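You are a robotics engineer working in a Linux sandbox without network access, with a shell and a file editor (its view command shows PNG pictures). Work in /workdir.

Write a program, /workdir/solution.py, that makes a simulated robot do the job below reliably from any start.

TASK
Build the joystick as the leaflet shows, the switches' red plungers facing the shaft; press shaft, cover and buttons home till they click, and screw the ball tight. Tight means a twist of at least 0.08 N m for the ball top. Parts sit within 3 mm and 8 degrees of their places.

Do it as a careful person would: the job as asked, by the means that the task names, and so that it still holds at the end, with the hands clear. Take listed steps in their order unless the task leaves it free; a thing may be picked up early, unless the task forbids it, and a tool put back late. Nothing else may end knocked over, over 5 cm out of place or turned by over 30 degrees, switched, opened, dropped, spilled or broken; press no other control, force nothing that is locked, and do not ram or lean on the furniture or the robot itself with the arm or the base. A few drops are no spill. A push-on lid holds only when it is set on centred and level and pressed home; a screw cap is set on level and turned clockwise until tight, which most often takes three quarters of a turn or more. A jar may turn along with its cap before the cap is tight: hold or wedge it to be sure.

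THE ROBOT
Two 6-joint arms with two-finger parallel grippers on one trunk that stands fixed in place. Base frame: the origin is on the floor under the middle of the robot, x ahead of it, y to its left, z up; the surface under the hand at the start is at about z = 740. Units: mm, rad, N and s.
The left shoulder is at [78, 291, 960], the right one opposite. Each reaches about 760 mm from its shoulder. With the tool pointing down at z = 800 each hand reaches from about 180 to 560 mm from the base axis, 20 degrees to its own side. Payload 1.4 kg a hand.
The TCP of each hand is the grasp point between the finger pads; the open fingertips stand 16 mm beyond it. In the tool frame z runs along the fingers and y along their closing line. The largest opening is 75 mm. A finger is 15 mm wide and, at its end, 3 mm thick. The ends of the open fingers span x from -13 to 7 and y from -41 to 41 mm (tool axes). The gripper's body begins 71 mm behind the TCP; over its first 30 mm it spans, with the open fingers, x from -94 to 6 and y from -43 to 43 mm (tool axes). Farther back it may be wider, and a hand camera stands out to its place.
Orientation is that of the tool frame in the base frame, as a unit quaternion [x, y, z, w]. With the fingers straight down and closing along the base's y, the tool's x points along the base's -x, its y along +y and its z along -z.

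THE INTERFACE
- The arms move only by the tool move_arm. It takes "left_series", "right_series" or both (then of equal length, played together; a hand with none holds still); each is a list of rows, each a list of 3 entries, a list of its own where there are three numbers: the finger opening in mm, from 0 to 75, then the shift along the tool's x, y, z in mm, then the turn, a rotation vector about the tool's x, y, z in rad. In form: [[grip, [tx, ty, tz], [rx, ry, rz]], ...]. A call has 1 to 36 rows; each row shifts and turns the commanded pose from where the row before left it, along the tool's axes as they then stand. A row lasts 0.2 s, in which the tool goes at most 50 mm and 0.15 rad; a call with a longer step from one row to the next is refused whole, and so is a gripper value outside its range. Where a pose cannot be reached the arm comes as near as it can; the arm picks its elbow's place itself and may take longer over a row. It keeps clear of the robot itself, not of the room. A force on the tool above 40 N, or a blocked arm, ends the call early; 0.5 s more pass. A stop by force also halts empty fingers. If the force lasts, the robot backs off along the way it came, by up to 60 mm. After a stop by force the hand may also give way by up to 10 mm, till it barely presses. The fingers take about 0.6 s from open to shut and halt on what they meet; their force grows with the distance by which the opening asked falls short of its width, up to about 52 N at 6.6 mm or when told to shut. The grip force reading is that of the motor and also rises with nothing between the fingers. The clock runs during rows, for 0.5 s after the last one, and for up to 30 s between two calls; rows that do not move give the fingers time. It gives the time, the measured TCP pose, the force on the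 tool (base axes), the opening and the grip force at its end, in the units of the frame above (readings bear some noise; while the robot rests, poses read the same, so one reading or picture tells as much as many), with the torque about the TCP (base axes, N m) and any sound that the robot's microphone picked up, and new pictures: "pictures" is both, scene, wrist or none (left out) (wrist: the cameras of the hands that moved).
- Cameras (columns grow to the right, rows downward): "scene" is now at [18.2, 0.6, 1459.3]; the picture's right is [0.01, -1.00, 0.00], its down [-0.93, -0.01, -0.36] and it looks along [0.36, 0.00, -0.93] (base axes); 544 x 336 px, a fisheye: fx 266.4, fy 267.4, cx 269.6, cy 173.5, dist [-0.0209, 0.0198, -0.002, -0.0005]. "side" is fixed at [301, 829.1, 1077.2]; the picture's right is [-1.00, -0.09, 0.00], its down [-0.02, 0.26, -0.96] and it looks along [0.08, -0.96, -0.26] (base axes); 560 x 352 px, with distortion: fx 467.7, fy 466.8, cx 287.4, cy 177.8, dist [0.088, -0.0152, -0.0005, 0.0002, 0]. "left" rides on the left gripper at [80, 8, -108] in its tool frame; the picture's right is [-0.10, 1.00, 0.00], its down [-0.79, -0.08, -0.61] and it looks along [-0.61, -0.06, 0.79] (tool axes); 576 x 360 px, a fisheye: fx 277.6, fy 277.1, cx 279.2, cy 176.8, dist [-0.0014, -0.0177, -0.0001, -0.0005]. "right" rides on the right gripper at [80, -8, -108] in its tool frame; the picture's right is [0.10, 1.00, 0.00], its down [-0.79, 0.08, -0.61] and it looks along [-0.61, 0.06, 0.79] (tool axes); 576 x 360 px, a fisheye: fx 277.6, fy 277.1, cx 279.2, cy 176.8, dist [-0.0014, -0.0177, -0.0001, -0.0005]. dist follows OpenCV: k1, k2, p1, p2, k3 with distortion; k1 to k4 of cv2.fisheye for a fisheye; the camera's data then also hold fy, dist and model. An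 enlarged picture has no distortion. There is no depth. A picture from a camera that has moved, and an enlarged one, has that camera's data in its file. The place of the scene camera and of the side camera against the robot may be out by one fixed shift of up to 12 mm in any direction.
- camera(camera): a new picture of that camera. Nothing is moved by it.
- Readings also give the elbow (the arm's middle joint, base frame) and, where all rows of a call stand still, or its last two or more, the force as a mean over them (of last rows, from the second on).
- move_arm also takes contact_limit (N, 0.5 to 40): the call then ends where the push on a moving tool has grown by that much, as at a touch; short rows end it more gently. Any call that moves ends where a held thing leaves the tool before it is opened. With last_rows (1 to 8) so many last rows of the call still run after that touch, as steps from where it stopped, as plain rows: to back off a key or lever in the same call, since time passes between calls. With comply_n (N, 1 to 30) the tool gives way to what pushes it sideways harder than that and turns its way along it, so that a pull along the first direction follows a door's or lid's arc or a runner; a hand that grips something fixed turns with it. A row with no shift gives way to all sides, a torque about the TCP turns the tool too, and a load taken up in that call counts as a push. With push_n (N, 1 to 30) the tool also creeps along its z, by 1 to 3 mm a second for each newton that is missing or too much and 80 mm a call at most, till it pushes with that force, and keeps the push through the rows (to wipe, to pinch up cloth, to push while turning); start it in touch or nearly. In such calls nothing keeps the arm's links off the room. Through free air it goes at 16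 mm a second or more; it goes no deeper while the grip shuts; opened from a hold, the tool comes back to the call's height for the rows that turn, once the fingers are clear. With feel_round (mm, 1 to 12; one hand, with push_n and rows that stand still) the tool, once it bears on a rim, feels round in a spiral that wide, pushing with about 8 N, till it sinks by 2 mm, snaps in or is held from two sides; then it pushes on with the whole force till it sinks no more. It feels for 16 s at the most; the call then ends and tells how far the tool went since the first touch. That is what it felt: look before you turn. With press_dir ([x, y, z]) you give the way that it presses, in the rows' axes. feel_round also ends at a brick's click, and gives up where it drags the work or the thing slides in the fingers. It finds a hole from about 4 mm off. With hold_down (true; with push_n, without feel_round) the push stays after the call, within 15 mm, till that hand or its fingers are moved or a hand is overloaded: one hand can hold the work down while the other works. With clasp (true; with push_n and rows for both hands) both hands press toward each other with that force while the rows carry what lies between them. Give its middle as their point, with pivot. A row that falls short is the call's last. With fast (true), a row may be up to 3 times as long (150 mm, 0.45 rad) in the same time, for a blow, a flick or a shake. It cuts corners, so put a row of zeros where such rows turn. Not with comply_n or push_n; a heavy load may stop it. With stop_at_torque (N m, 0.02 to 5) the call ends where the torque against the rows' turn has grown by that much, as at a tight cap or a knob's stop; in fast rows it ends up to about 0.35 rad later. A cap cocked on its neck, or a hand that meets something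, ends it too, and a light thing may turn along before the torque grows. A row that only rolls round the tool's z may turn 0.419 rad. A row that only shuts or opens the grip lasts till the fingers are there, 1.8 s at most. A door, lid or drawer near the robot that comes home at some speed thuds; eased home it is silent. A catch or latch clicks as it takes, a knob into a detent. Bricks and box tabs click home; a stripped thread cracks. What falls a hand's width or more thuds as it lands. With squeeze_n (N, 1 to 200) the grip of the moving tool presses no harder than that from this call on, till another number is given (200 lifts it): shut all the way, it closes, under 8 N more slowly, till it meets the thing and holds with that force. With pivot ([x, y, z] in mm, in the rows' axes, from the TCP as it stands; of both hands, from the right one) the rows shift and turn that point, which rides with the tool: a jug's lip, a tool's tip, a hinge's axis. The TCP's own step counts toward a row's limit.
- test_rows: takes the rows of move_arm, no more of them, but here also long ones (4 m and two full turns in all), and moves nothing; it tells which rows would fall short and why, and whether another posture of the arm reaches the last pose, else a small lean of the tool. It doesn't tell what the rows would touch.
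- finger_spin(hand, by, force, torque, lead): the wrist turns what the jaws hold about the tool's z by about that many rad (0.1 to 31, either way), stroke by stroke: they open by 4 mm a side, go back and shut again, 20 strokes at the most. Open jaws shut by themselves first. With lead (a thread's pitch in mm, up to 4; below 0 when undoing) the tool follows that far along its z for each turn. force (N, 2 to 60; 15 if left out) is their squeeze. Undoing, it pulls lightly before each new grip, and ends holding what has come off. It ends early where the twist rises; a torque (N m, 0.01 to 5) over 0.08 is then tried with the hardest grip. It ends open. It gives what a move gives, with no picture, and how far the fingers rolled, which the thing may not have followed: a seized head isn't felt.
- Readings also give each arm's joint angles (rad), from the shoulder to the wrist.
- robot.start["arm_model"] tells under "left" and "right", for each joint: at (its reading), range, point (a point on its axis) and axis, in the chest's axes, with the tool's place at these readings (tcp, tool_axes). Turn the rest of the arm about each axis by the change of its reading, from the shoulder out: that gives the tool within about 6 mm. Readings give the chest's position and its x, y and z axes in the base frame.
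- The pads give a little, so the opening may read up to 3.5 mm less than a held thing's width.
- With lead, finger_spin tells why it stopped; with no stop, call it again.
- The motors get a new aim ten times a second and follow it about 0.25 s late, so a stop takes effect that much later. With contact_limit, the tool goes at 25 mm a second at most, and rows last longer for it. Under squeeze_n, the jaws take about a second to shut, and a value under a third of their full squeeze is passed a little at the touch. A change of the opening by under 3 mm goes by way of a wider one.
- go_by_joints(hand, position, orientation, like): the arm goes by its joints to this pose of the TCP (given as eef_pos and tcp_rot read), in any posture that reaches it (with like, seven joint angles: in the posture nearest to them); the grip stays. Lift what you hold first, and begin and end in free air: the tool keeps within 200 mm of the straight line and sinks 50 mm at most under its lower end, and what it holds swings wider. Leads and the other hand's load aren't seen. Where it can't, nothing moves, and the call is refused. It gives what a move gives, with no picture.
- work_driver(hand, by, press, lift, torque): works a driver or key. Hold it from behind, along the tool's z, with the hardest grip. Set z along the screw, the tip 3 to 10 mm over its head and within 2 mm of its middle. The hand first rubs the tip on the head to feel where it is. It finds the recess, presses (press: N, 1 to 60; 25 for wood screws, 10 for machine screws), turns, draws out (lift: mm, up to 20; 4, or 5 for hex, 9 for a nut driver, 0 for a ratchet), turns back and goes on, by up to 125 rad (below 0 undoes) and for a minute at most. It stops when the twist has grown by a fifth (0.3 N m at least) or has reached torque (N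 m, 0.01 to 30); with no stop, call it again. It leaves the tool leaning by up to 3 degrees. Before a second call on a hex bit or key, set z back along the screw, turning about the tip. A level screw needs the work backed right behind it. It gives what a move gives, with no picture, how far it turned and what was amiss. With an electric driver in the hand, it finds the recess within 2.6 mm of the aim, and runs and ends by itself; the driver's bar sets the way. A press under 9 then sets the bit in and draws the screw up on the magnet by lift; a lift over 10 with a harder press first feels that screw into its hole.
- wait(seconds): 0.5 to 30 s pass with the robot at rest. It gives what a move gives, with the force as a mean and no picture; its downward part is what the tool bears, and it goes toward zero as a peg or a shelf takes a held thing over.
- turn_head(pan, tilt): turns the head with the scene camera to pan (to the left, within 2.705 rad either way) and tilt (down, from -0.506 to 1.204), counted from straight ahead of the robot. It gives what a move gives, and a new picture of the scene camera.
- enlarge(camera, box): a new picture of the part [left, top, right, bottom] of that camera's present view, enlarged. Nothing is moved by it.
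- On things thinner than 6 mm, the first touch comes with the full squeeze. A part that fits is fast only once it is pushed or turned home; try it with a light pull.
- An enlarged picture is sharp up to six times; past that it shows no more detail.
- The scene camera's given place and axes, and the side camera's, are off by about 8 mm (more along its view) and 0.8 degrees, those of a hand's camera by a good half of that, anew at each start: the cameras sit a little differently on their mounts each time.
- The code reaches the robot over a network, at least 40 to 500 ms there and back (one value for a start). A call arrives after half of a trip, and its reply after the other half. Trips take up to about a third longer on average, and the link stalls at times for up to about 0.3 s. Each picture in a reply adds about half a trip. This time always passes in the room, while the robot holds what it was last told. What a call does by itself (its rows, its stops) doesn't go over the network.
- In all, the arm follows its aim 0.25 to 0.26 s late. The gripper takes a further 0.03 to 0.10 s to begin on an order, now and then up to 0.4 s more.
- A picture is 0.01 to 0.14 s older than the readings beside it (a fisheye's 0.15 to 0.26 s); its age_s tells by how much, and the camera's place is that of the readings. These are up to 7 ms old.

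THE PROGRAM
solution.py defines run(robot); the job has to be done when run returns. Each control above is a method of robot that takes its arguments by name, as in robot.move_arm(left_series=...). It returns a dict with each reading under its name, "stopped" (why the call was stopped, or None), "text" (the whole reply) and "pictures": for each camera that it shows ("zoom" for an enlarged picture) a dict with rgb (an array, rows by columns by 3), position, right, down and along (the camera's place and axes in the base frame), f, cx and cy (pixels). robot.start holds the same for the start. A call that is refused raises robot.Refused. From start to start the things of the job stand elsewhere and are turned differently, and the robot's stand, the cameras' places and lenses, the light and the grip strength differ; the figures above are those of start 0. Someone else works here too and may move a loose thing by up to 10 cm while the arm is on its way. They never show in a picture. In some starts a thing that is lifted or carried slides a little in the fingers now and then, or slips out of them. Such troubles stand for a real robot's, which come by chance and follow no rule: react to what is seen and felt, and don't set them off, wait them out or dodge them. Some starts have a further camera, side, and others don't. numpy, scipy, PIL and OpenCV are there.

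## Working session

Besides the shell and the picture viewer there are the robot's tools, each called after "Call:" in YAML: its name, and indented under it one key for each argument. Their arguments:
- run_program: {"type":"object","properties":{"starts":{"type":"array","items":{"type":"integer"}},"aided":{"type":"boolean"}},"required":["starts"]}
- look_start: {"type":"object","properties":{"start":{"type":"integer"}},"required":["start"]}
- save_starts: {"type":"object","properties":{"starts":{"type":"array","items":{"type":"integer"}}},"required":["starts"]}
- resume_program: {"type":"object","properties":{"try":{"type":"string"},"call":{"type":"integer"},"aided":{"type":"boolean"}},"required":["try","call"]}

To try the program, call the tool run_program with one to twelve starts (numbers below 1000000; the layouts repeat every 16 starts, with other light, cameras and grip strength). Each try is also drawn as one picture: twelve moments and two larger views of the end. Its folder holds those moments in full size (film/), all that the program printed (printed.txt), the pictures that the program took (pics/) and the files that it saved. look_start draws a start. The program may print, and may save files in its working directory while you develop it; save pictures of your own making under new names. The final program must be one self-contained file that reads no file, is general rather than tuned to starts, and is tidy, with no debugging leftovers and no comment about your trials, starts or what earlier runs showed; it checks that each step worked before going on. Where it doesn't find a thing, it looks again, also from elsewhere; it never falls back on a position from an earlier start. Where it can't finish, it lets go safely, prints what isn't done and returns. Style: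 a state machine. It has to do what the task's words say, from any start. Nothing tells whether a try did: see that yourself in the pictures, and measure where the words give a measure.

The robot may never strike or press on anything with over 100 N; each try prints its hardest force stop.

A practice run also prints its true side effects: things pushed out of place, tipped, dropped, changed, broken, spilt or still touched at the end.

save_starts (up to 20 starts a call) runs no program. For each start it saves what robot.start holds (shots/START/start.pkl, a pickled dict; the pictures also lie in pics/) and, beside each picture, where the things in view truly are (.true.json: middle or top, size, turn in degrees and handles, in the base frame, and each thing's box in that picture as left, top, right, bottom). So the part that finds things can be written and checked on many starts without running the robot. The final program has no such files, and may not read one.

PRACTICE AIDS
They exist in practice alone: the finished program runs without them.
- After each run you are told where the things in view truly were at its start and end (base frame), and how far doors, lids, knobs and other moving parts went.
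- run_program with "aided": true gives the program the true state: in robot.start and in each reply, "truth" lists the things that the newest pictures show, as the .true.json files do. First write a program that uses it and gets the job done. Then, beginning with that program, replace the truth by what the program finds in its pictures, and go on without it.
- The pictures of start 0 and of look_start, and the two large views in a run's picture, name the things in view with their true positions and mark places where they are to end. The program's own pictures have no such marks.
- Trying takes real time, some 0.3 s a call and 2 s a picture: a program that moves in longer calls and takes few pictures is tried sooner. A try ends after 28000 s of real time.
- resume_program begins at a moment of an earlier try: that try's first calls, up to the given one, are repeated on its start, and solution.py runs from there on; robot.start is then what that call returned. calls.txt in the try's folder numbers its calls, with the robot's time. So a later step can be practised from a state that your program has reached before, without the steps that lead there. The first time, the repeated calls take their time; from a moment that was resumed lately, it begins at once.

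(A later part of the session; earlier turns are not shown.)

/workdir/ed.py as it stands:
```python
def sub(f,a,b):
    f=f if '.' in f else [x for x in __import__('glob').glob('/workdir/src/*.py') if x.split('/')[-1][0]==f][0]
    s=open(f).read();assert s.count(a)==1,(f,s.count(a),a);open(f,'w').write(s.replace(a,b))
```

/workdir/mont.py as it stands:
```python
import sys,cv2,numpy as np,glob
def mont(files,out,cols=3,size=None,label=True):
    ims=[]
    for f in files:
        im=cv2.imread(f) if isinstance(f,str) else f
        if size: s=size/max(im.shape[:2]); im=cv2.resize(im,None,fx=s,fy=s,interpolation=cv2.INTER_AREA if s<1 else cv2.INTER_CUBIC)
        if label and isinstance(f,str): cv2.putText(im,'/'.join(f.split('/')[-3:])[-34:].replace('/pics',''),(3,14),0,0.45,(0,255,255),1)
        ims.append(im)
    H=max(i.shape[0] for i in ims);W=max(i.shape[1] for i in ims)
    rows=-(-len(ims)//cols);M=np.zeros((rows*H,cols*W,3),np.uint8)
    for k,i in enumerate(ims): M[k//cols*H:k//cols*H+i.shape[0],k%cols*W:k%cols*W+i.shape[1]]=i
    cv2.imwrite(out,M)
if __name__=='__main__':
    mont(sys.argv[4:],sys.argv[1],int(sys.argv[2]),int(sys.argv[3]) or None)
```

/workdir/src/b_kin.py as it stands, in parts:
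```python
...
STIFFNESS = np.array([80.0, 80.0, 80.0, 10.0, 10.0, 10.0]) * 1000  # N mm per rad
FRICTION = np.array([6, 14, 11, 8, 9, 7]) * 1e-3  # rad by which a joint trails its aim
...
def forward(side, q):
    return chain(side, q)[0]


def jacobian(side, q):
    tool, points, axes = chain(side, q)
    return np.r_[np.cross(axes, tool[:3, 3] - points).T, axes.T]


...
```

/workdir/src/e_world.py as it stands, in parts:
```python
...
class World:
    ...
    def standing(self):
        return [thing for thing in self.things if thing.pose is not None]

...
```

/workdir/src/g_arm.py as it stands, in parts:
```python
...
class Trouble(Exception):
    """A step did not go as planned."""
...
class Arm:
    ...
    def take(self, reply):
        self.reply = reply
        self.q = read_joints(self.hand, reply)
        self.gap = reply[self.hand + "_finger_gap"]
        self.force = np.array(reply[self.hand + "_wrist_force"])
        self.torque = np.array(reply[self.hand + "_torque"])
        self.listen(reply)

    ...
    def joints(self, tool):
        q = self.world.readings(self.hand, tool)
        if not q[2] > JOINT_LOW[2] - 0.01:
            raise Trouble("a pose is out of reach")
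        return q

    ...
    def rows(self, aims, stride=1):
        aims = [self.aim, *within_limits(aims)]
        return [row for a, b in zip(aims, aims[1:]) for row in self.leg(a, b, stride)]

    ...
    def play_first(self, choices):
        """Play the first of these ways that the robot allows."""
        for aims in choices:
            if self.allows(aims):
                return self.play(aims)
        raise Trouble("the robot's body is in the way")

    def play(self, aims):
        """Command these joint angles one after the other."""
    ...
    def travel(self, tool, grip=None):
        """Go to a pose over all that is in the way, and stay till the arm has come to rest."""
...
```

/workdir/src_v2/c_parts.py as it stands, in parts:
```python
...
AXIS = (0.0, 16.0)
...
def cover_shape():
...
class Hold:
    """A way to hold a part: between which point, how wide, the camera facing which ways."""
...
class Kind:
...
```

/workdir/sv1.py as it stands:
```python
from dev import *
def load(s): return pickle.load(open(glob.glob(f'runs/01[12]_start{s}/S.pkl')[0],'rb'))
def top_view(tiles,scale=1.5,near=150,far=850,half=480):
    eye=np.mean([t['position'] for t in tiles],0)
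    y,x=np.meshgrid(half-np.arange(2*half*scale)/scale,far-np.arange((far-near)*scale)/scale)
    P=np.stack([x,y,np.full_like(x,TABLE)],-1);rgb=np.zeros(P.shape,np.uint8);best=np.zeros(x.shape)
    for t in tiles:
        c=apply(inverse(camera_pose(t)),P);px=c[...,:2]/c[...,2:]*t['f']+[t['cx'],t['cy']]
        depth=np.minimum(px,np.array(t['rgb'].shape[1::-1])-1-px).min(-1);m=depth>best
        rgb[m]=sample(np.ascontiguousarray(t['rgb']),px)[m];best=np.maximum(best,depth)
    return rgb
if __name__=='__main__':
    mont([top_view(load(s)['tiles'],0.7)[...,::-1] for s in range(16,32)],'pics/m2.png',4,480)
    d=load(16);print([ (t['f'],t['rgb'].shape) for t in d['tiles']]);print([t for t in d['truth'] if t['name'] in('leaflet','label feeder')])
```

```bash
cd /workdir && ls runs | tail -30; cat runs/036*/printed.txt | cut -c1-220 | head -40; cat runs/035_start92/printed.txt | cut -c1-200; cat dev.py; cat pl1.py
```

```text
027_start37
027_start44
028_start44
029_start48
029_start49
029_start53
029_start60
030_start64
030_start65
030_start69
030_start76
031_start64
032_start0
033_start80
033_start82
033_start83
033_start84
034_start86
034_start87
034_start88
034_start89
034_start90
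034_start91
034_start93
034_start96
035_start81
035_start92
035_start94
035_start95
036_start83
start [-0.69, 1.05, 0.8, 1.31, 0.0, 0.09] [  3.  14. -40.  18.   0.  -2.] [ 4.  -1.4  3.  -0.3 -0.4  0. ]
ease [-0.7, 1.03, 0.81, 1.32, 0.0, 0.09] [  2.  17. -45.  24.   0.  -1.] [ 3.3 -1.3  2.9 -0.1 -0.2  0.1]
ease [-0.7, 1.03, 0.82, 1.32, 0.0, 0.09] [  2.  20. -49.  24.   0.  -0.] [ 3.7 -1.9  2.3 -0.2 -0.2  0.1]
resync [-0.69, 1.04, 0.77, 1.34, 0.0, 0.09] [ 1. 13. -3.  3.  0. -0.] [-0.8  1.1 -5.1  0.5  0.6  0. ]
ease [-0.7, 1.05, 0.77, 1.34, 0.0, 0.09] [ 1.  5. -5.  4.  1. -1.] [ 0.3  0.8 -0.7  0.2  0.1  0. ]
ease [-0.69, 1.05, 0.77, 1.34, 0.0, 0.09] [-0.  5. -4.  0.  2.  0.] [ 0.6 -0.1 -1.1  0.1 -0.1 -0. ]
up [-0.69, 1.04, 0.74, 1.38, 0.0, 0.09] [  0.   6. -15.   6.   0.   2.] [ 1.2 -0.8  0.7 -0.1 -0.1  0.1]
down [-0.7, 1.05, 0.77, 1.35, 0.0, 0.09] [ 2.  1. -7. -2.  0. -0.] [ 2.1 -0.5  0.7 -0.3 -0.3  0.1]
in [-0.69, 0.87, 1.12, 1.18, 0.0, 0.09] [-0. -5. -8.  2.  0.  3.] [ 1.6 -1.5  3.7 -0.4 -0.5  0.1]
out [-0.69, 1.04, 0.78, 1.34, 0.0, 0.09] [  0.  12. -15.   7.   0.  -0.] [ 0.5 -0.2 -1.8  0.2  0.2  0. ]
out more [-0.69, 1.11, 0.64, 1.4, 0.0, 0.09] [ 0.  1.  1.  2. -1. -1.] [-0.6  0.5 -0.5  0.1  0.2 -0. ]
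back [-0.69, 1.05, 0.77, 1.35, 0.0, 0.09] [ 0. -4.  2. -3. -1.  2.] [ 0.4 -0.6  1.4 -0.2 -0.2  0.1]
resync ease [-0.69, 1.05, 0.76, 1.35, 0.0, 0.09] [-1. -4.  5. -4.  2.  2.] [ 0.2 -0.1  0.8 -0.  -0.2  0.1]
Trouble in align: a pose is out of reach
Trouble in lower: stopped in row 9 (left hand): the arm was blocked; the commanded pose is now the measured one
Trouble in look_around: the base is not found
Trouble in look_around: the base is not found
Trouble in look_around: the base is not found
Trouble in look_around: the base is not found
Trouble in look_around: the base is not found
Trouble in look_around: the base is not found
Not done: shaft, ring, cover, button 1, button 2, sleeve, ball
import glob,pickle,time,json,os,sys
for _f in sorted(glob.glob('/workdir/src/[a-z]_*.py')): exec(compile(open(_f).read(),_f,'exec'))
np.set_printoptions(precision=2,suppress=True,linewidth=170)
from mont import mont
DEG=np.array([1,1,1,57.3,57.3,57.3])
def draw(pic,items,gain=1.5):
    im=np.clip(255*(pic.rgb[...,::-1]/255.)**(1/gain),0,255).astype(np.uint8).copy()
    for k,(sh,T) in enumerate(items):
        P,_=pic.visible_edges(sh,T)
        for x,y in pic.pixels(apply(T,P)): cv2.circle(im,(int(x*16),int(y*16)),12,[(0,255,255),(255,0,255),(0,255,0)][k%3],-1,cv2.LINE_AA,4)
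    return im
def truth_pose(t):
    y=np.radians(t['yaw']);c=np.array(t['centre'],float);c[2]=t['foot_top_z'][0]
    if t['name']=='micro switch': return pose(c,yaw=y+np.pi)@pose([2.9,-2.1,0])
    return pose(c,yaw=y)
def log(*a): pass
KINDS={k.name:k for k in KIT}
class Un(pickle.Unpickler):
    def persistent_load(s,p): return KINDS[p[1]] if p[0]=='kind' else None if p[0]=='robot' else globals()[p[1]]
    def find_class(s,m,n):
        return globals()[n] if n in globals() and not m.startswith(('numpy','scipy','builtins')) else super().find_class(m,n)
def state(folder,n):
    return Un(open(glob.glob(f'/workdir/runs/{folder}*/s{n:03d}.state')[0],'rb')).load()[0]
def loadview(folder,name):
    d=pickle.load(open(glob.glob(f'/workdir/runs/{folder}*/{name}*.pkl')[0],'rb'))
    r=d['read'];pic=Picture(dict(rgb=cv2.imdecode(d['rgb'],1),f=d['f'],cx=d['centre'][0],cy=d['centre'][1],position=r[:3,3],right=r[:3,0],down=r[:3,1],along=r[:3,2]))
    pic.blockers=d['blockers']
    return View(d['camera'],pic,d['mount'],d['joints']),d
import sv1
from dev import *
exec(open('hooks.py').read().split('def checkpoint')[0].split('class Counted')[0])
NAMES={'joystick base':BASE,'micro switch':SWITCH,'actuator ring':RING,'dust sleeve':SLEEVE,'joystick cover':COVER,'fire button':BUTTON,'ball top':BALL,'parts holder':HOLDER,'leaflet':LEAFLET,'label feeder':FEEDER}
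def world_of(s):
    f=f'/tmp/w{s}.pkl'
    if not os.path.exists(f):
        d=sv1.load(s);w=World();w.the(SHAFT).sit(w.the(HOLDER),SHAFT_IN_HOLDER);pc=top_view(d['tiles']);Survey(w,View('scene',pc,pc.read)).whole()
        e=np.mean([min([truth_pose(x) for x in d['truth'] if NAMES.get(x['name']) is t.kind],key=lambda T:norm(T[:3,3]-t.pose[:3,3]))[:2,3]-t.pose[:2,3] for t in w.standing() if t.kind.holds],0)
        pickle.dump(([None if t.pose is None else shifted(t.pose,[*e,0]) for t in w.things],w.bench+e.astype(np.float32),d['truth']),open(f,'wb'))
    P,b,tr=pickle.load(open(f,'rb'));w=World();w.the(SHAFT).sit(w.the(HOLDER),SHAFT_IN_HOLDER);w.bench=b
    for t,p in zip(w.things,P):
        if p is None: continue
        c=[truth_pose(x) for x in tr if NAMES.get(x['name']) is t.kind]
        t.pose=min(c,key=lambda T:norm(T[:3,3]-p[:3,3])) if c and t.kind is not LEAFLET else p
    return w
def tilt(p): return round(math.asin(np.clip(-p.grasp[2,0],-1,1)),2)
if __name__=='__main__':
  for s in map(int,sys.argv[1:]):
    w=world_of(s%16+16);base=w.the(BASE);t0=time.time();o=f'{s:2d}'
    if s>=100:
        rg=np.random.default_rng(s)
        for t in w.standing():
            if t.kind.rough: continue
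            for _ in range(30):
                old=t.pose;t.pose=nudged(old,np.r_[rg.uniform(-1,1,2)*(15 if t is base else 40),0,0,0,rg.uniform(-1,1)*(0.3 if t is base else 3)])
                P=apply(t.pose,t.shape.skin)
                if cKDTree(Clutter(w,t).points[:,:2]).query(P[:,:2])[0].min()>18 and 200<t.pose[0,3]<max(old[0,3]+1,600): break
                t.pose=old
    class Stub:
        def __init__(s,h): s.hand=h
        def confinement(s,tool): Stub.n+=near_body(tool);return 0.0
    Stub.n=0;w.arms={h:Stub(h) for h in SIDES}
    job=Job.__new__(Job);job.world=w;job.base=base;job.steps=leaflet_steps();job.arms={};log=lambda *a:None
    while step:=job.step:
        try: job.choose()
        except Trouble as e:
            o+=f' {step.name[:2]}:NONE';job.loose_parts()[0].sit(base,step.seat);step.done=True;continue
        pl=job.plan
        if pl.relay: o+=f' [{pl.part.kind.name[:2]} {pl.hand[0]}{tilt(pl) or ""} s{pl.skew}]';pl.part.pose=pl.target;step.relays+=1
        else: o+=f' {step.name[:2]}:{pl.hand[0]}{tilt(pl) or ""}({pl.cost:.1f})';pl.part.sit(base,step.seat);step.done=True
    k=best_stroke(w,apply(base.pose,[*AXIS,116]));o+=f' turn {k.hand[0]} {-math.asin(k.first[2,0]):.2f} {k.angle:.1f}'
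    print(o,f'{time.time()-t0:.0f}s',Stub.n,flush=True)
```

```bash
cd /workdir && ls runs/035_start92 runs/035_start92/film; wc -l runs/035_start92/calls.txt; grep -n -i "block\|stopp" runs/035_start92/calls.txt | head; sed -n 1,12p runs/035_start92/calls.txt | cut -c1-200
```

```text
runs/035_start92:
calls.txt
film
film.png
pics
printed.txt
solution.py

runs/035_start92/film:
00_0s.png
01_47s.png
02_99s.png
03_142s.png
04_224s.png
05_310s.png
06_491s.png
07_663s.png
08_785s.png
09_930s.png
10_1142s.png
11_1292s.png
397 runs/035_start92/calls.txt
1 1.5 s go_by_joints
2 2.9 s move_arm
3 3.1 s enlarge
4 5.5 s move_arm
5 5.8 s enlarge
6 7.8 s go_by_joints
7 9.2 s move_arm
8 9.4 s enlarge
9 11.5 s move_arm
10 11.8 s enlarge
11 13.6 s turn_head
12 13.9 s enlarge
```

```bash
cd /workdir && for d in runs/03[34]_start*; do echo -n "$(basename $d): "; grep " plan \| press " $d/printed.txt | awk '{ if ($2=="plan") {printf " |%s", substr($3,1,2)} else {printf " %s", $3} }'; echo; done; grep -h "plan shaft" runs/03[034]_start*/printed.txt | cut -c1-150; grep -h -i "blocked" runs/0*/printed.txt | cut -c1-160 | sort | uniq -c | head -20
```

```text
033_start80:  |sw 4 |sw 4 |sw |sw 4 |sw |sw 4 |sh |ri |co |co |co |co |co
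033_start82:  |sw 4 |sw 4 |sw 4 |sw |sw 4 |sh 4 |ri |co |co |co |co |co |co 4 |bu 4 |bu |bu 4 |sl 4 |ba
033_start83:  |sw 4 |sw 4 |sw |sw 4 |sw |sw 4 |sh 4 |ri |co 4 |bu 4 8 12 17 23 4 8 12 17 |bu 4 |sl 4 |ba
033_start84:  |sw 4 |sw 4 |sw 4 |sw |sw |sw |sw |sw |sw 4 |sh 4 |ri |co |co 4 |bu 4 |bu 4 |sl 4 |ba
034_start86:  |sw 4 |sw 4 |sw 4 |sw |sw 4 |sh 4 |ri |co 4 8 |bu 4 |bu 4 |sl 4 |ba
034_start87:  |sw 4 |sw 4 |sw 4 |sw |sw 4 |sh |ri |co 4 8 |bu 4 |bu 4 |sl 4 |ba
034_start88:  |sw 4 |sw 4 |sw 4 |sw |sw 4 |sh 4 |ri |co 4 |bu 4 |bu 4 |sl 4 |ba |ba |ba
034_start89:  |sw 4 |sw 4 |sw 4 |sw |sw 4 |sh |ri |co 4 |bu 4 |bu 4 |sl 4 |ba
034_start90:  |sw 4 |sw 4 |sw 4 |sw |sw 4 4 |sh 4 |ri |co 4 |bu 4 |bu 4 |sl 4 |ba
034_start91:  |sw 4 |sw 4 |sw 4 |sw |sw 4 |sh |ri |co |co 4 |bu 4 |bu 4 |sl 4 |ba
034_start93:  |sw 4 |sw 4 |sw 4 |sw |sw 4 |sh 4 |ri |co 4 |bu 4 |bu 4 |sl 4 |ba
034_start96:  |sw 4 |sw 4 |sw 4 |sw |sw |sw 4 |sh |ri |co 4 |bu 4 |bu 4 |sl 4 |ba
128 plan shaft shaft left (0, 0, 66) -0.0 0.79 [367.4  -4.5 746.1] False 0.0
127 plan shaft shaft right (0, 0, 66) -0.0 0.8 [ 442.4 -186.7  746.3] False 0.0
177 plan shaft shaft left (0, 0, 66) 1.05 5.42 [677.  -12.2 746.4] False 0.0
255 plan shaft shaft right (0, 0, 66) -0.0 0.96 [415.5 -88.6 746.1] False 0.0
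165 plan shaft shaft right (0, 0, 66) -0.0 0.86 [421.5 -72.3 746.1] False 0.0
173 plan shaft shaft right (0, 0, 66) 0.38 2.17 [ 526.8 -134.6  746.1] False 0.0
577 plan shaft shaft right (0, 0, 66) -0.0 1.23 [ 510.7 -166.1  746.2] False 0.0
145 plan shaft shaft right (0, 0, 66) -0.0 1.88 [ 544.  -159.2  746.1] False 0.0
154 plan shaft shaft right (0, 0, 66) 0.38 2.74 [547.2 -66.5 746.1] False 0.0
181 plan shaft shaft right (0, 0, 66) -0.0 1.49 [ 481.6 -150.1  746. ] False 0.0
199 plan shaft shaft left (0, 0, 66) -0.0 1.28 [432.1  -6.8 746.1] False 0.0
172 plan shaft shaft left (0, 0, 66) 0.38 2.26 [482.3 -24.9 746.1] False 0.0
181 plan shaft shaft right (0, 0, 66) 0.55 2.91 [ 478.9 -107.3  746.2] False 0.0
167 plan shaft shaft right (0, 0, 66) -0.0 1.05 [ 468.1 -146.7  746.1] False 0.0
240 plan shaft shaft right (0, 0, 66) -0.0 1.0 [414.2 -86.3 746.3] False 0.0
      1    ! 135 move_arm stopped in row 15 (left hand): the arm was blocked (arm near the robot's body); the commanded pose is now the measured one
      1    ! 227 move_arm heard: snap | stops so far: 1 | stopped in row 9 (left hand): the arm was blocked; the commanded pose is now the measured one
      1 Trouble in fetch: stopped in row 15 (left hand): the arm was blocked (arm near the robot's body); the commanded pose is now the measured one
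      2 Trouble in lower: stopped in row 9 (left hand): the arm was blocked; the commanded pose is now the measured one
```

View /workdir/runs/035_start92/film.png

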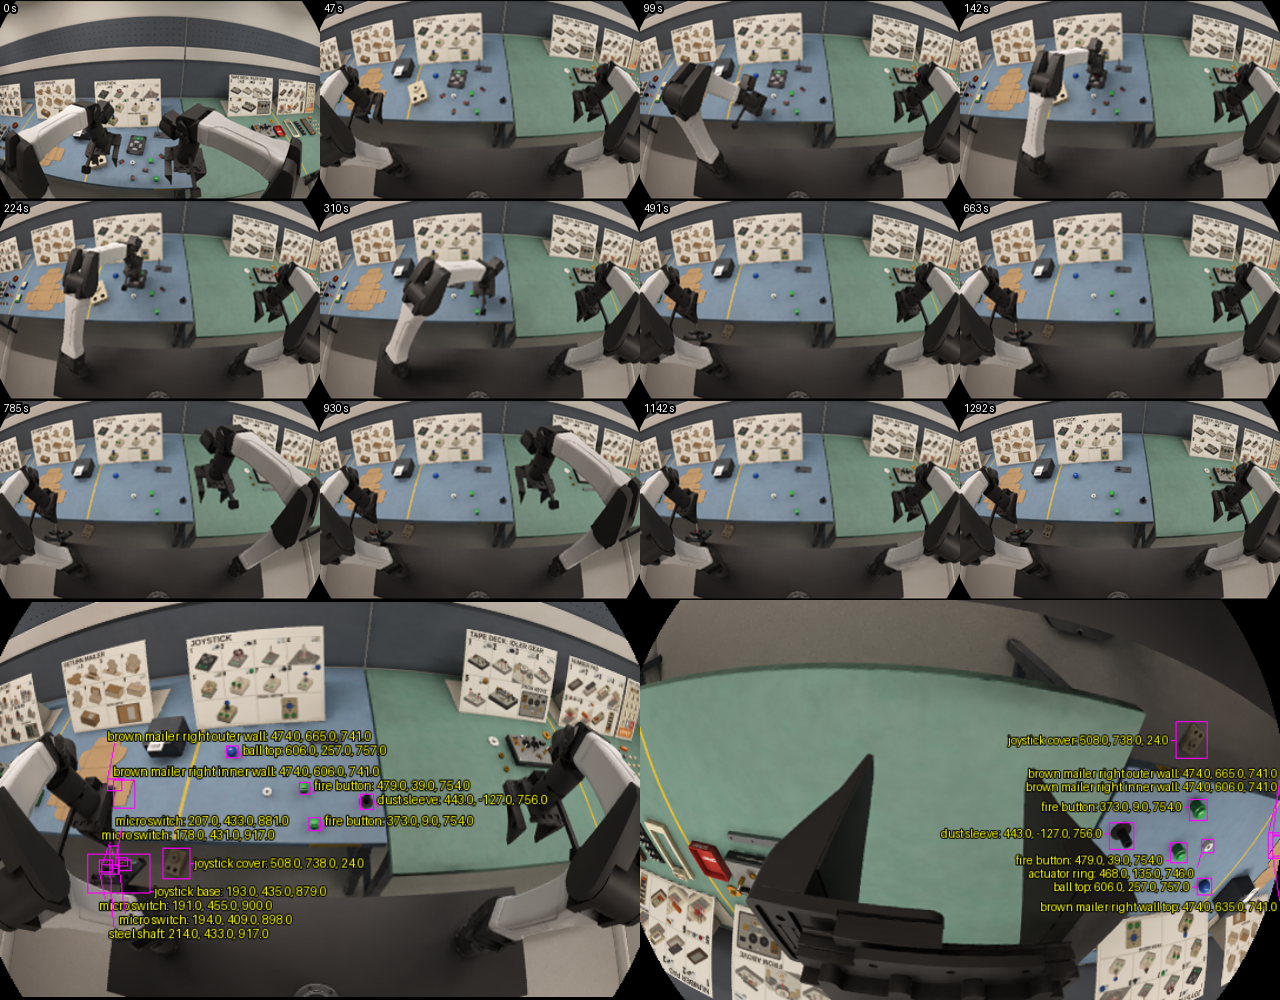

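```bash
cd /workdir && grep -n -B14 -A8 "snap | stops so far: 1" runs/030_start76/printed.txt | cut -c1-190; grep " press " runs/033_start83/printed.txt | tail -14 | cut -c1-150; grep -B3 -A3 "plan button" runs/033_start83/printed.txt | grep plan; sed -n 150,200p runs/035_start92/calls.txt | tr '\n' ';'
```

```text
234-217 load shaft 0.66 0.68 0.66 152 [ 0.6  0.1 -0.   0.  -0.7 -0.1] [ 1.   0.1  0.4  2.2 -1.9  0.6]
235-217 see base 0.75 278 [-0.2 -1.2 -0.3 -0.  -0.1 -0.2]
236-217 hover [-0.1  0.2 14.2 -0.4 -0.4  0.1] [-0.3 -7.  -4.  -2.7  0.8  0.4]
237-== insert call 217 clock 475 real 705
238-219 peck [-0.5  1.2 12.4  0.  -0.2 -0. ] [-4.9  1.7  4.6]
239-== align call 219 clock 482 real 720
240-221 load shaft 0.66 0.66 0.66 152 [-0.1 -0.  -0.   0.  -0.2 -0.1] [ 0.2  0.1 -2.2  2.4  2.1  0.7]
241-221 see base 0.75 285 [ 0.6  1.1 -0.3 -0.1  0.   0.1]
242-221 hover [-1.4  0.  13.1  0.1  0.1 -0. ] [-1.3 -7.  -3.7 -3.4  0.8  1.1]
243-== insert call 221 clock 485 real 730
244-223 peck [-2.7 -0.6  6.4  0.1  0.6  0. ] [0.3 0.6 0.5]
245-== lower call 223 clock 492 real 748
246-225 press 4 [-1.1  0.2  2.9 -0.3  0.1  0. ] [-2.1  0.5  5. ]
247-226 press 8 [-2.6 -1.1  1.2 -0.2  0.4 -0.2] [-1.8 -0.1  7.2]
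248:   ! 227 move_arm heard: snap | stops so far: 1 | stopped in row 9 (left hand): the arm was blocked; the commanded pose is now the measured one
249-Trouble in lower: stopped in row 9 (left hand): the arm was blocked; the commanded pose is now the measured one
250-== recover call 227 clock 503 real 774
251-   T ('k base', 586, 122, 756, 82, 0) ('switch', 549, 131, 769, 82, 0) ('switch', 592, 118, 769, -98, 0) ('switch', 577, 147, 769, -8, 0) ('switch', 564, 103, 769, 172, 0) ('r ring', 468
252-   ! 228 move_arm stops so far: 1
253-   ! 229 move_arm stops so far: 1
254-   ! 230 move_arm stops so far: 1
255-   T ('k base', 586, 122, 756, 82, 0) ('switch', 549, 131, 769, 82, 0) ('switch', 592, 118, 769, -98, 0) ('switch', 577, 147, 769, -8, 0) ('switch', 564, 103, 769, 172, 0) (' shaft', 571
256-   ! 231 move_arm stops so far: 1
--
385-306 peck [-6.   2.2 47.   0.5  1.4 -0. ] [ 7.4 -3.5 -0.3]
386-== align call 306 clock 691 real 1032
387-   ! 307 move_arm stops so far: 1
388-308 load cover 0.89 0.89 0.89 511 [ 0.  -0.  -0.   0.1  0.   0.1] [ 0.  -0.  -0.   0.1  0.   0. ]
389-308 see base 0.68 177 [-0.   0.2  0.3 -0.1  0.1  0.2]
390-308 hover [ 0.9  0.9 25.8 -0.  -0.3 -0.3] [-2.9 -2.1 -2.3 -4.   0.3  1.6]
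391-== insert call 308 clock 695 real 1041
392-   ! 309 move_arm stops so far: 1
393-   ! 310 move_arm stops so far: 1
394-310 peck [-2.5  2.5  8.3  0.   0.6  0.1] [ 2.3 -0.8  0.6]
395-== lower call 310 clock 704 real 1052
396-   ! 311 move_arm stops so far: 1
397-   ! 312 move_arm stops so far: 1
398-312 press 4 [-0.9 -0.   0.4 -0.1  0.1 -0.1] [-3.5  1.2  2.6]
399:   ! 313 move_arm heard: snap | stops so far: 1
400-313 press 8 [-1.5 -0.1 -1.1 -0.   0.2 -0.1] [-1.5  1.7  6.9]
401-== release call 313 clock 712 real 1067
402-   ! 314 move_arm stops so far: 1
403-   ! 315 move_arm stops so far: 1
404-   ! 316 move_arm stops so far: 1
405-== accept call 316 clock 717 real 1073
406-   T ('k base', 586, 122, 756, 82, 0) ('switch', 549, 131, 769, 82, 0) ('switch', 592, 118, 769, -98, 0) ('switch', 577, 147, 769, -8, 0) ('switch', 564, 103, 769, 172, 0) ('r ring', 570
407-== choose call 316 clock 717 real 1073
--
429-328 hover [ 1.   0.6 22.7  0.4 -0.1 -0.2] [-2.7  3.4  3.3 -4.  -0.9  2.2]
430-== insert call 328 clock 752 real 1117
431-   ! 329 move_arm stops so far: 1
432-   ! 330 move_arm stops so far: 1
433-330 peck [ 0.8 -0.2  7.3  0.1 -0.   0. ] [ 7.7 -0.9  1.8]
434-== lower call 330 clock 759 real 1127
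435-   ! 331 move_arm stops so far: 1
436-== release call 331 clock 762 real 1132
437-   ! 332 move_arm stops so far: 1
438-   ! 333 move_arm stops so far: 1
439-   ! 334 move_arm stops so far: 1
440-== press_home call 334 clock 768 real 1136
441-   ! 335 move_arm stops so far: 1
442-   ! 336 move_arm stops so far: 1
443:   ! 337 move_arm heard: snap | stops so far: 1
444-337 press 4 [-1.4  1.1  0.5  0.2  0.3  0.2] [ 5.1 -1.5  5.4]
445-   ! 338 move_arm stops so far: 1
446-   ! 339 move_arm stops so far: 1
447-== accept call 339 clock 779 real 1146
448-   T ('k base', 586, 122, 756, 82, 0) ('switch', 549, 131, 769, 82, 0) ('switch', 592, 118, 769, -98, 0) ('switch', 577, 147, 769, -8, 0) ('switch', 564, 103, 769, 172, 0) ('r ring', 570
449-== choose call 339 clock 779 real 1146
450-339 plan button 2 button left (0, 0, 21.2) -0.0 6.31 [487.5  27.6 739.8] True 0
451-== fetch call 339 clock 779 real 1151
--
506-373 hover [-1.7  1.8 19.  -0.2  0.2  0.2] [-3.   3.7 -5.5 -0.1  2.7  3.5]
507-== insert call 373 clock 870 real 1258
508-   ! 374 move_arm stops so far: 1
509-   ! 375 move_arm stops so far: 1
510-375 peck [ 0.8 -0.3 10.2 -0.  -0.1  0.1] [ 9.6 -2.4 -0.2]
511-== lower call 375 clock 878 real 1272
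512-   ! 376 move_arm stops so far: 1
513-== release call 376 clock 881 real 1279
514-   ! 377 move_arm stops so far: 1
515-   ! 378 move_arm stops so far: 1
516-   ! 379 move_arm stops so far: 1
517-== press_home call 379 clock 886 real 1287
518-   ! 380 move_arm stops so far: 1
519-   ! 381 move_arm stops so far: 1
520:   ! 382 move_arm heard: snap | stops so far: 1
521-382 press 4 [-4.1  2.5  0.4  0.5  1.1  0.2] [-2.5  1.3  4.5]
522-   ! 383 move_arm stops so far: 1
523-   ! 384 move_arm stops so far: 1
524-== accept call 384 clock 897 real 1298
525-   T ('k base', 586, 122, 756, 82, 0) ('switch', 549, 131, 769, 82, 0) ('switch', 592, 118, 769, -98, 0) ('switch', 577, 147, 769, -8, 0) ('switch', 564, 103, 769, 172, 0) ('r ring', 570
526-== choose call 384 clock 897 real 1298
527-384 plan sleeve sleeve left (0, 0, 22) 0.55 2.99 [ 448.9 -137.   739.6] False 0.0
528-== fetch call 384 clock 897 real 1300
168 press 4 [-0.5  0.  -0.9 -0.   0.1 -0.1] [0.  0.5 5.1]
194 press 4 [-1.7 -0.6  1.2 -0.4  0.2  0.1] [-3.1 -3.3  3.5]
258 press 4 [-1.1  0.2 -0.7 -0.1  0.1 -0.1] [-1.8  1.4  4. ]
310 press 4 [-0.7 -0.1 12.6 -0.5 -0.5  0.1] [-3.2  1.3  8.4]
311 press 8 [-0.2 -0.3 12.  -0.6 -0.6  0.1] [-0.2 -0.7 12.1]
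312 press 12 [-0.3 -0.8 10.8 -0.6 -0.7  0. ] [ 1.5 -2.3 17.1]
313 press 17 [-3.7 -3.   8.5 -0.7  0.   0. ] [-2.9  1.6 19.6]
314 press 23 [-12.   -3.1   4.   -0.3   1.9   0. ] [-3.   0.1 24.5]
336 press 4 [-4.2  3.  10.1  0.1  0.2  0. ] [-0.8  0.1  6.4]
337 press 8 [-6.2  4.5  8.4  0.6  0.9  0. ] [-4.7  3.8 10.4]
338 press 12 [-9.2  6.4  5.5  1.1  1.4  0.1] [-7.5  6.9 11.9]
339 press 17 [-16.4  12.3  -8.5   3.    3.6   0.1] [-2.4  3.  15.5]
394 press 4 [-0.3  1.4  1.   0.3  0.   0.1] [4.9 5.5 4.8]
424 press 4 [-0.5 -0.2 -1.1 -0.1  0.1  0.1] [-3.4 -2.6  3.5]
282 plan button 1 button left (0, 0, 21.2) -0.0 1.86 [305.6  89.5 740. ] False 0.0
369 plan button 2 button right (0, 0, 21.2) -0.0 2.02 [ 313.3 -101.2  740. ] False 0.0
150 304.1 s go_by_joints;151 309.7 s move_arm;152 310.0 s enlarge;153 313.5 s move_arm;154 313.8 s enlarge;155 318.0 s move_arm;156 321.0 s move_arm;157 322.5 s move_arm;158 324.1 s move_arm;159 327.8 s move_arm;160 328.0 s enlarge;161 332.6 s move_arm;162 332.9 s enlarge;163 337.5 s move_arm;164 337.7 s enlarge;165 343.1 s move_arm;166 345.6 s move_arm;167 348.6 s move_arm;168 351.2 s move_arm;169 351.4 s enlarge;170 354.7 s move_arm;171 356.2 s move_arm;172 359.2 s move_arm;173 359.5 s enlarge;174 365.7 s move_arm;175 366.0 s enlarge;176 370.3 s move_arm;177 370.5 s enlarge;178 376.6 s move_arm;179 379.6 s move_arm;180 382.6 s move_arm;181 384.1 s move_arm;182 385.7 s move_arm;183 389.2 s move_arm;184 389.4 s enlarge;185 398.7 s move_arm;186 398.9 s enlarge;187 407.1 s move_arm;188 407.4 s enlarge;189 415.0 s move_arm;190 415.3 s enlarge;191 420.8 s move_arm;192 423.4 s move_arm;193 426.4 s move_arm;194 426.6 s enlarge;195 439.5 s move_arm;196 439.8 s enlarge;197 448.7 s move_arm;198 449.1 s enlarge;199 454.1 s move_arm;200 456.7 s move_arm;
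```

```bash
cd /workdir && awk '{ if ($4=="go_by_joints") printf "%.1f ", $2-p; p=$2 }' runs/035_start94/calls.txt; echo; tail -22 runs/036*/calls.txt | tr '\n' ';'; grep -h "^[0-9 ]* \(down\|hover\)" runs/034_start89/printed.txt | head -50 | cut -c1-130
```

```text
1.6 2.0 1.0 1.0 0.9 1.0 1.0 1.0 1.0 1.0 0.9 1.0 
299 588.4 s enlarge;300 593.9 s move_arm;301 593.9 s enlarge;302 599.2 s move_arm;303 601.6 s move_arm;304 604.6 s move_arm;305 605.4 s move_arm;306 607.6 s move_arm;307 610.7 s move_arm;308 613.5 s move_arm;309 616.3 s move_arm;310 617.2 s go_by_joints;311 620.0 s move_arm;312 622.8 s move_arm;313 625.6 s move_arm;314 628.4 s move_arm;315 632.8 s move_arm;316 637.5 s move_arm;317 640.3 s move_arm;318 643.1 s move_arm;319 643.9 s go_by_joints;320 646.7 s move_arm; 55 down [-1.   1.  -0.7  0.1  0.   0. ] [-1.4 -1.  -0.6  1.2 -0.5  0.2]
 62 hover [-0.4 -0.1 16.   0.1  0.3  0. ] [-1.   1.2 -1.9  1.1 -0.5  1.7]
 91 down [ 0.3  0.6  0.4 -0.  -0.  -0.1] [-1.5  2.6 -2.4  0.8  0.1  1.2]
 98 hover [ 1.1  0.8 15.3  0.1 -0.3  0.6] [-1.7  2.6 -1.1  0.3  0.   2.3]
112 down [-1.7  0.6 -1.3  0.1  0.3 -0. ] [-2.   4.  -4.6  2.2  0.8  2. ]
113 down [ 0.9 -0.6  1.2  0.  -0.1 -0.1] [-1.6  3.3 -1.3  0.3  0.1  2.3]
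119 hover [ 0.9  0.3 13.5 -0.6  0.8 -1.4] [-1.6  1.7 -0.6  0.7  0.6  3.5]
152 down [ 0.  -0.   1.3 -0.  -0.1 -0.1] [ 0.2  2.4 -0.1 -1.   0.2  1.6]
183 down [-0.4 -0.5  0.5 -0.1 -0.   0. ] [-0.6  4.9 -2.3  1.7  0.3  2.5]
190 hover [-0.7  0.9 12.5  0.2  0.1  0.6] [-0.4  2.5 -1.6 -0.4 -0.6  1.7]
204 down [ 0.4 -0.2  2.6 -0.2 -0.2  0.1] [-0.8  7.  -5.5  1.2 -0.7  2.7]
205 down [-1.7  1.  -1.2  0.2  0.3 -0.1] [-0.7  7.  -5.5  1.4 -0.8  2.9]
206 down [-1.1  1.4 -2.7  0.2  0.2  0. ] [-1.1  6.7 -5.5  3.5 -0.8  3.3]
212 hover [-2.3 -0.7 12.6 -0.5  0.8  0.6] [-1.   4.8 -5.5  3.4  0.7  2.1]
214 hover [-1.9  2.4 12.2  0.3  0.6 -0.9] [-1.2  0.3 -5.5  3.7  2.8  1.7]
216 hover [-2.9  2.8 13.9  0.5  0.5  1.1] [-1.1 -0.9 -5.5  3.   2.7  1.7]
220 hover [-2.3  0.2 13.7  0.3  0.2  0.3] [-0.2 -1.2 -5.5  4.   1.4  1.5]
222 hover [-1.1 -0.6 14.5 -0.1  0.3 -0.8] [-0.3 -3.1 -5.5  4.   2.2  2.5]
235 down [ 0.4  1.   1.1  0.1 -0.1  0.1] [-0.1  4.7 -1.  -3.   0.2  0.2]
241 hover [-0.1  1.8 86.6  0.4 -0.5  0.2] [-0.9  7.  -3.  -0.5  0.6  0.6]
243 hover [-0.3 -0.9 81.1 -0.1  0.2  0.1] [ 0.1  5.5 -3.7  0.1 -0.6  0.1]
247 hover [-0.4 -1.8 70.2 -0.3  0.3 -0.1] [ 0.5  2.3 -3.  -0.7 -0.7  0.2]
249 hover [ 0.  -2.2 71.1 -0.2  0.2 -0.1] [ 0.8  1.9 -5.2  0.1 -0.1  0.3]
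251 hover [ 0.1 -0.2 72.9  0.1 -0.  -0.1] [ 1.6  2.6 -5.5  1.9 -0.8  0.5]
265 down [ 1.6 -0.3  2.3 -0.  -0.5  0.1] [ 0.9  3.9 -4.8  4.   1.6  0.2]
266 down [ 0.1  0.   0.1  0.   0.1 -0.1] [ 0.8  3.2 -3.6  2.4  1.8  0.8]
273 hover [ 1.5  2.2 61.3  0.4 -0.2  0.6] [ 1.5  1.6 -5.5  2.7 -1.5 -1. ]
275 hover [-2.6  1.7 59.6  0.3  0.5 -0.1] [ 1.   0.6 -5.5  3.5 -2.5 -0.8]
277 hover [-2.4  0.4 60.7  0.2  0.4 -0.1] [ 0.9  0.3 -5.5  4.  -2.7 -0.3]
281 hover [-0.9  0.7 21.   0.3  0.4  0.1] [ 1.5  1.3 -5.5  1.7 -3.2 -1.4]
305 down [-0.2 -0.1 -0.1 -0.   0.1 -0. ] [ 1.4  2.1 -4.9  0.9 -1.8 -0.4]
312 hover [ 0.7  1.  24.6 -0.1  0.2  0.1] [-0.5  3.2 -3.6 -1.5 -0.8  0.9]
334 down [ 0.4  0.2  0.3 -0.   0.   0. ] [ 0.2  3.4  0.5 -1.8 -0.3 -0.1]
341 hover [-1.8 -0.2 21.   0.3  0.2 -0.2] [ 1.1  3.4 -2.4 -0.4 -0.7 -0.3]
343 hover [-1.3  1.  20.   0.5  0.8  0. ] [ 1.8  1.2 -3.5  1.1 -1.2 -0.4]
345 hover [-0.3  1.  20.1  0.3  0.2  0.1] [ 0.6 -2.1 -2.6  0.4 -1.5  0.2]
361 down [ 1.4 -1.  -0.2 -0.3 -0.   0.1] [ 2.2 -0.2  0.7  1.  -1.2 -3.5]
362 down [-1.8  0.6 -1.9  0.3  0.3 -0. ] [ 3.  -1.8  0.2  0.4 -1.3 -3.5]
363 down [-2.4  1.6 -2.5  0.3  0.4  0. ] [ 3.  -2.3 -3.7  1.5 -0.4 -3.5]
369 hover [-0.3 -0.4 48.2 -0.3 -0.1  0. ] [ 3.   0.1 -5.5  3.1 -0.2 -3.5]
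373 hover [-1.4  1.6 35.5  0.2  0.7  0.2] [ 3.  -1.8 -4.2 -0.5 -0.2 -3.5]
375 hover [-0.7 -0.  35.2  0.1  0.1 -0.1] [ 3.  -1.6 -5.5  2.5  0.5 -2.8]
393 down [ 0.4 -1.   1.3 -0.2 -0.  -0.2] [ 3.   0.1 -2.9  0.6  0.8 -2.4]
395 down [-0.7 -0.  -0.8  0.   0.1  0. ] [ 3.  -0.6 -3.1  1.1  1.2 -2.8]
402 hover [-0.4 -1.1 13.4 -0.3 -0.  -0.1] [ 3.   1.3 -5.5  2.9  1.7 -3. ]
```

```bash
cd /workdir && rm -rf src_v3 && cp -r src src_v3 && cat > /tmp/e1.py <<'E'
from ed import sub
sub('a','import math\n','import math\nfrom contextlib import suppress\n')
sub('c','''    twist: float = 0.0  # how far the hand has to turn it before letting go
''','''    twist: float = 0.0  # how far the hand has to turn it before letting go
    weight: float = 0.1  # N
''')
sub('c','''COVER = Kind("cover", cover_shape(), "light", (66, 30, 25), holds=(Hold((*AXIS, 43), 43.8),))''',
'''COVER = Kind("cover", cover_shape(), "light", (66, 30, 25), holds=(Hold((*AXIS, 43), 43.8),),
             weight=0.6)''')
sub('c','''math.pi / 2, (Hold((0, 0, 66), 9.8),))''','''math.pi / 2, (Hold((0, 0, 66), 9.8),),
             weight=0.5)''')
sub('c','twist=1.0)','twist=1.0, weight=0.25)')
# arm
sub('g','''    def leg(self,''','''    def aimed(self, q, force=0.0):
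        """The command that brings the joints to q, bearing the load and pushing down so hard."""
        weight = self.load.kind.weight if self.load else 0.0
        return q + self.droop + (weight - force) * jacobian(self.side, q)[2] / STIFFNESS

    def strength(self):
        """The hardest push down that the soft joints give in this posture."""
        return MOST_GIVE / np.abs(jacobian(self.side, self.q)[2] / STIFFNESS).max()

    def leg(self,''')
sub('g','''           for signs in ([1, 1, -1, -1, -1, 1], [-1, 1, -1, -1, 1, -1])]
''','''           for signs in ([1, 1, -1, -1, -1, 1], [-1, 1, -1, -1, 1, -1])]
MOST_GIVE = 0.15  # rad by which a joint may be held off its aim
''')
sub('g','''            self.take(self.robot.move_arm(**{self.hand + "_series": rows[first:first + 36]}))
            if self.reply["stopped"] or "out of reach" in self.reply["text"]:
                self.aim, self.droop = self.q, np.zeros(6)
                raise Trouble(self.reply["stopped"] or "the arm fell short")

    def resync(self, tool):
        """Go to a pose in free air such that the commanded pose is known again."""
        self.aim = self.joints(tool)
        read = forward(self.side, self.aim)
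        self.take(self.robot.go_by_joints(
            hand=self.hand, position=read[:3, 3].tolist(),
            orientation=Rotation.from_matrix(read[:3, :3]).as_quat().tolist()))
''','''            self.arrive(self.robot.move_arm(**{self.hand + "_series": rows[first:first + 36]}))

    def arrive(self, reply):
        self.take(reply)
        if reply["stopped"] or "out of reach" in reply["text"]:
            self.aim, self.droop = self.q, np.zeros(6)
            raise Trouble(reply["stopped"] or "the arm fell short")

    def go_by_joints(self, aim):
        """Rows are relative and their small errors add up; this command is absolute."""
        read = forward(self.side, aim)
        reply = self.robot.go_by_joints(
            hand=self.hand, position=read[:3, 3].tolist(),
            orientation=Rotation.from_matrix(read[:3, :3]).as_quat().tolist(),
            like=[float(angle) for angle in self.reply[self.hand + "_joint angles"]])
        self.aim = aim
        self.arrive(reply)
''')
sub('g','''        self.play_first([q + self.droop for q in path + [goal] * 5] for path in paths)
''','''        self.play_first([self.aimed(q) for q in path + [goal]] for path in paths)
        try:
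            self.go_by_joints(self.aim)
        except self.robot.Refused:
            self.play([self.aim] * 2)
''')
sub('g','''        aims = path[np.minimum(range(len(sizes)), len(path) - 1)] + self.droop
''','''        aims = np.array([self.aimed(path[min(k, len(path) - 1)]) for k in range(len(sizes))])
''')
sub('g','''            self.droop = np.clip(self.droop + 0.4 * (path[-1] - self.q), -FRICTION / 2, FRICTION / 2)
''','''            droop = self.droop + 0.3 * (path[-1] - self.q)
            self.droop = np.clip(droop, -FRICTION / 2, FRICTION / 2)
''')
sub('g','''        q = self.joints(tool)
        aim = q + self.droop - force * jacobian(self.side, q)[2] / STIFFNESS
''','''        aim = self.aimed(self.joints(tool), force)
''')
sub('g','''        lead = 0.7 * FRICTION * np.clip(np.gradient(path, abs(angles[1] - start), axis=0) / 0.03, -1, 1)
        self.play([q + self.droop + ahead - force * jacobian(self.side, q)[2] / STIFFNESS
                   for q, ahead in zip(path[1:], lead[1:])])
''','''        rates = np.gradient(path, abs(angles[1] - start), axis=0)
        lead = 0.7 * FRICTION * np.clip(rates / 0.03, -1, 1)
        self.play([self.aimed(q, force) + ahead for q, ahead in zip(path[1:], lead[1:])])
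''')
sub('g','''            if self.world.standing():
                self.travel(home)
            self.resync(home)
''','''            if self.world.standing():
                self.travel(home)
            else:
                self.go_by_joints(self.joints(home))
''')
sub('a','from contextlib import suppress\n','')
E
python3 /tmp/e1.py
```

```text
(no output)
```

```bash
cd /workdir && awk '/^282 plan button 1/,/^369 plan/' runs/033_start83/printed.txt | grep -v "stops so far" | cut -c1-150 | head -70; grep -h " peck " runs/034_start*/printed.txt | sed 's/\[/ /g; s/\]/ /g' | awk '{d=sqrt($3*$3+$4*$4); if (d>3.2) printf "%.1f(z%.0f) ", d, $5; n++} END {print n}'
```

```text
282 plan button 1 button left (0, 0, 21.2) -0.0 1.86 [305.6  89.5 740. ] False 0.0
== fetch call 282 clock 549 real 799
285 see button 0.79 170 [ 0.9 -2.2 -0.8 -0.   0.2 -0. ]
288 see button 0.83 173 [-0.3 -0.1 -0.1  0.1  0.2 -0. ]
290 down [-1.   0.3 -0.2  0.  -0.1 -0. ] [ 2.3  6.6 -5.5  4.   1.7  0.4]
291 grip 27.3 29
== carry call 292 clock 577 real 817
295 load button 0.82 0.81 0.82 160 [-0.1 -0.4  0.1  0.6 -0.1  0. ] [-0.3 -0.4  0.1  0.6 -0.4  0.1]
295 see base 0.83 464 [ 1.   0.5  0.1 -0.3  0.2  0.4]
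== align call 295 clock 580 real 825
297 load button 0.81 0.83 0.81 161 [-0.1 -0.3  0.1  0.3 -0.2  0. ] [-0.3 -0.3  0.4  0.2 -0.3  0. ]
297 see base 0.84 436 [-0.8 -1.6  0.1 -0.2  0.1 -0.3]
297 hover [-0.9  3.9 21.4  0.   0.1  0.3] [ 2.3  7.  -5.5  4.   0.2  0.4]
299 load button 0.84 0.84 0.84 159 [-0.1 -0.1  0.1  0.5 -0.1  0. ] [-0.2 -0.1  0.2  0.5 -0.1  0.1]
299 see base 0.86 402 [-0.3 -0.4  0.  -0.2  0.1 -0.1]
299 hover [-2.1  2.3 20.3 -0.1  0.5  0. ] [ 1.6  7.  -5.5  4.  -0.4  0.7]
301 load button 0.85 0.87 0.85 161 [ 0.2 -0.1 -0.1  0.1  0.5  0. ] [ 0.4 -0.  -0.3 -0.   0.6  0. ]
301 see base 0.86 391 [-0.4 -0.6  0.1 -0.2  0.1 -0.1]
301 hover [-4.   3.1 17.7  0.7  1.1  0.2] [ 1.5  7.  -5.5  4.   0.4 -0.5]
== insert call 301 clock 597 real 852
303 peck [-4.8  4.  15.6  0.6  0.5 -0. ] [-3.2  3.1  2.3]
== lower call 303 clock 604 real 865
== release call 304 clock 608 real 872
== press_home call 307 clock 613 real 878
310 press 4 [-0.7 -0.1 12.6 -0.5 -0.5  0.1] [-3.2  1.3  8.4]
311 press 8 [-0.2 -0.3 12.  -0.6 -0.6  0.1] [-0.2 -0.7 12.1]
312 press 12 [-0.3 -0.8 10.8 -0.6 -0.7  0. ] [ 1.5 -2.3 17.1]
313 press 17 [-3.7 -3.   8.5 -0.7  0.   0. ] [-2.9  1.6 19.6]
314 press 23 [-12.   -3.1   4.   -0.3   1.9   0. ] [-3.   0.1 24.5]
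== check call 316 clock 635 real 915
317 see base 0.84 226 [ 0.5 -0.4  0.  -0.2  0.1 -0.1]
317 seated button 0.87 86 [ 0.4  0.   0.1 -0.7  0.7  0. ]
319 grip 27.7 29
320 pull [-0.2  0.   5.5] [ 4.7 -3.2  0. ]
== try_again call 320 clock 648 real 937
== align call 321 clock 652 real 943
323 load button 0.9 0.9 0.9 164 [-0.6 -0.1  0.1 -0.1 -0.7 -0. ] [-0.8 -0.2  0.4 -0.1 -0.8 -0.1]
323 see base 0.83 378 [-0.3  0.   0.5 -0.2  0.  -0. ]
323 hover [-1.3  0.4 16.3 -0.  -0.5 -0.1] [ 2.6  7.  -5.5  4.  -0.4 -0.4]
325 load button 0.91 0.9 0.91 164 [ 0.1  0.1  0.1 -0.3 -0.  -0. ] [-0.1  0.1  0.3 -0.3 -0.  -0.1]
325 see base 0.82 397 [ 0.1  0.2  0.1 -0.1  0.   0. ]
325 hover [-2.1  0.5 23.3  0.3 -0.3 -0.1] [ 3.   7.  -5.5  4.  -1.1 -1.1]
327 load button 0.85 0.84 0.85 165 [-0.3 -0.2  0.1  0.3 -0.1  0. ] [-0.5 -0.2  0.3  0.3 -0.2  0.2]
327 see base 0.85 383 [-0.3  0.4  0.  -0.1  0.1  0. ]
327 hover [-3.8  2.5 20.2  0.1  0.6  0.1] [ 3.   7.  -5.5  4.  -0.7 -1.7]
== insert call 327 clock 664 real 972
329 peck [-2.6  3.  15.5  0.3  0.1  0. ] [-5.5  5.6  1.9]
== lower call 329 clock 672 real 982
== release call 330 clock 674 real 987
== press_home call 333 clock 680 real 992
336 press 4 [-4.2  3.  10.1  0.1  0.2  0. ] [-0.8  0.1  6.4]
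337 press 8 [-6.2  4.5  8.4  0.6  0.9  0. ] [-4.7  3.8 10.4]
338 press 12 [-9.2  6.4  5.5  1.1  1.4  0.1] [-7.5  6.9 11.9]
   ! 339 move_arm heard: snap
339 press 17 [-16.4  12.3  -8.5   3.    3.6   0.1] [-2.4  3.  15.5]
== accept call 341 clock 700 real 1018
   T ('k base', 459, 31, 756, -80, 0) ('switch', 452, 34, 769, 100, 0) ('switch', 498, 35, 769, -81, 0) ('switch', 476, 11, 769, -170, 0) ('switch', 4
== choose call 341 clock 700 real 1018
369 plan button 2 button right (0, 0, 21.2) -0.0 2.02 [ 313.3 -101.2  740. ] False 0.0
7.1(z47) 3.5(z8) 44.4(z56) 4.3(z49) 7.1(z45) 4.2(z12) 6.2(z48) 5.3(z46) 3.2(z3) 6.8(z46) 5.1(z10) 6.2(z44) 4.8(z47) 115
```

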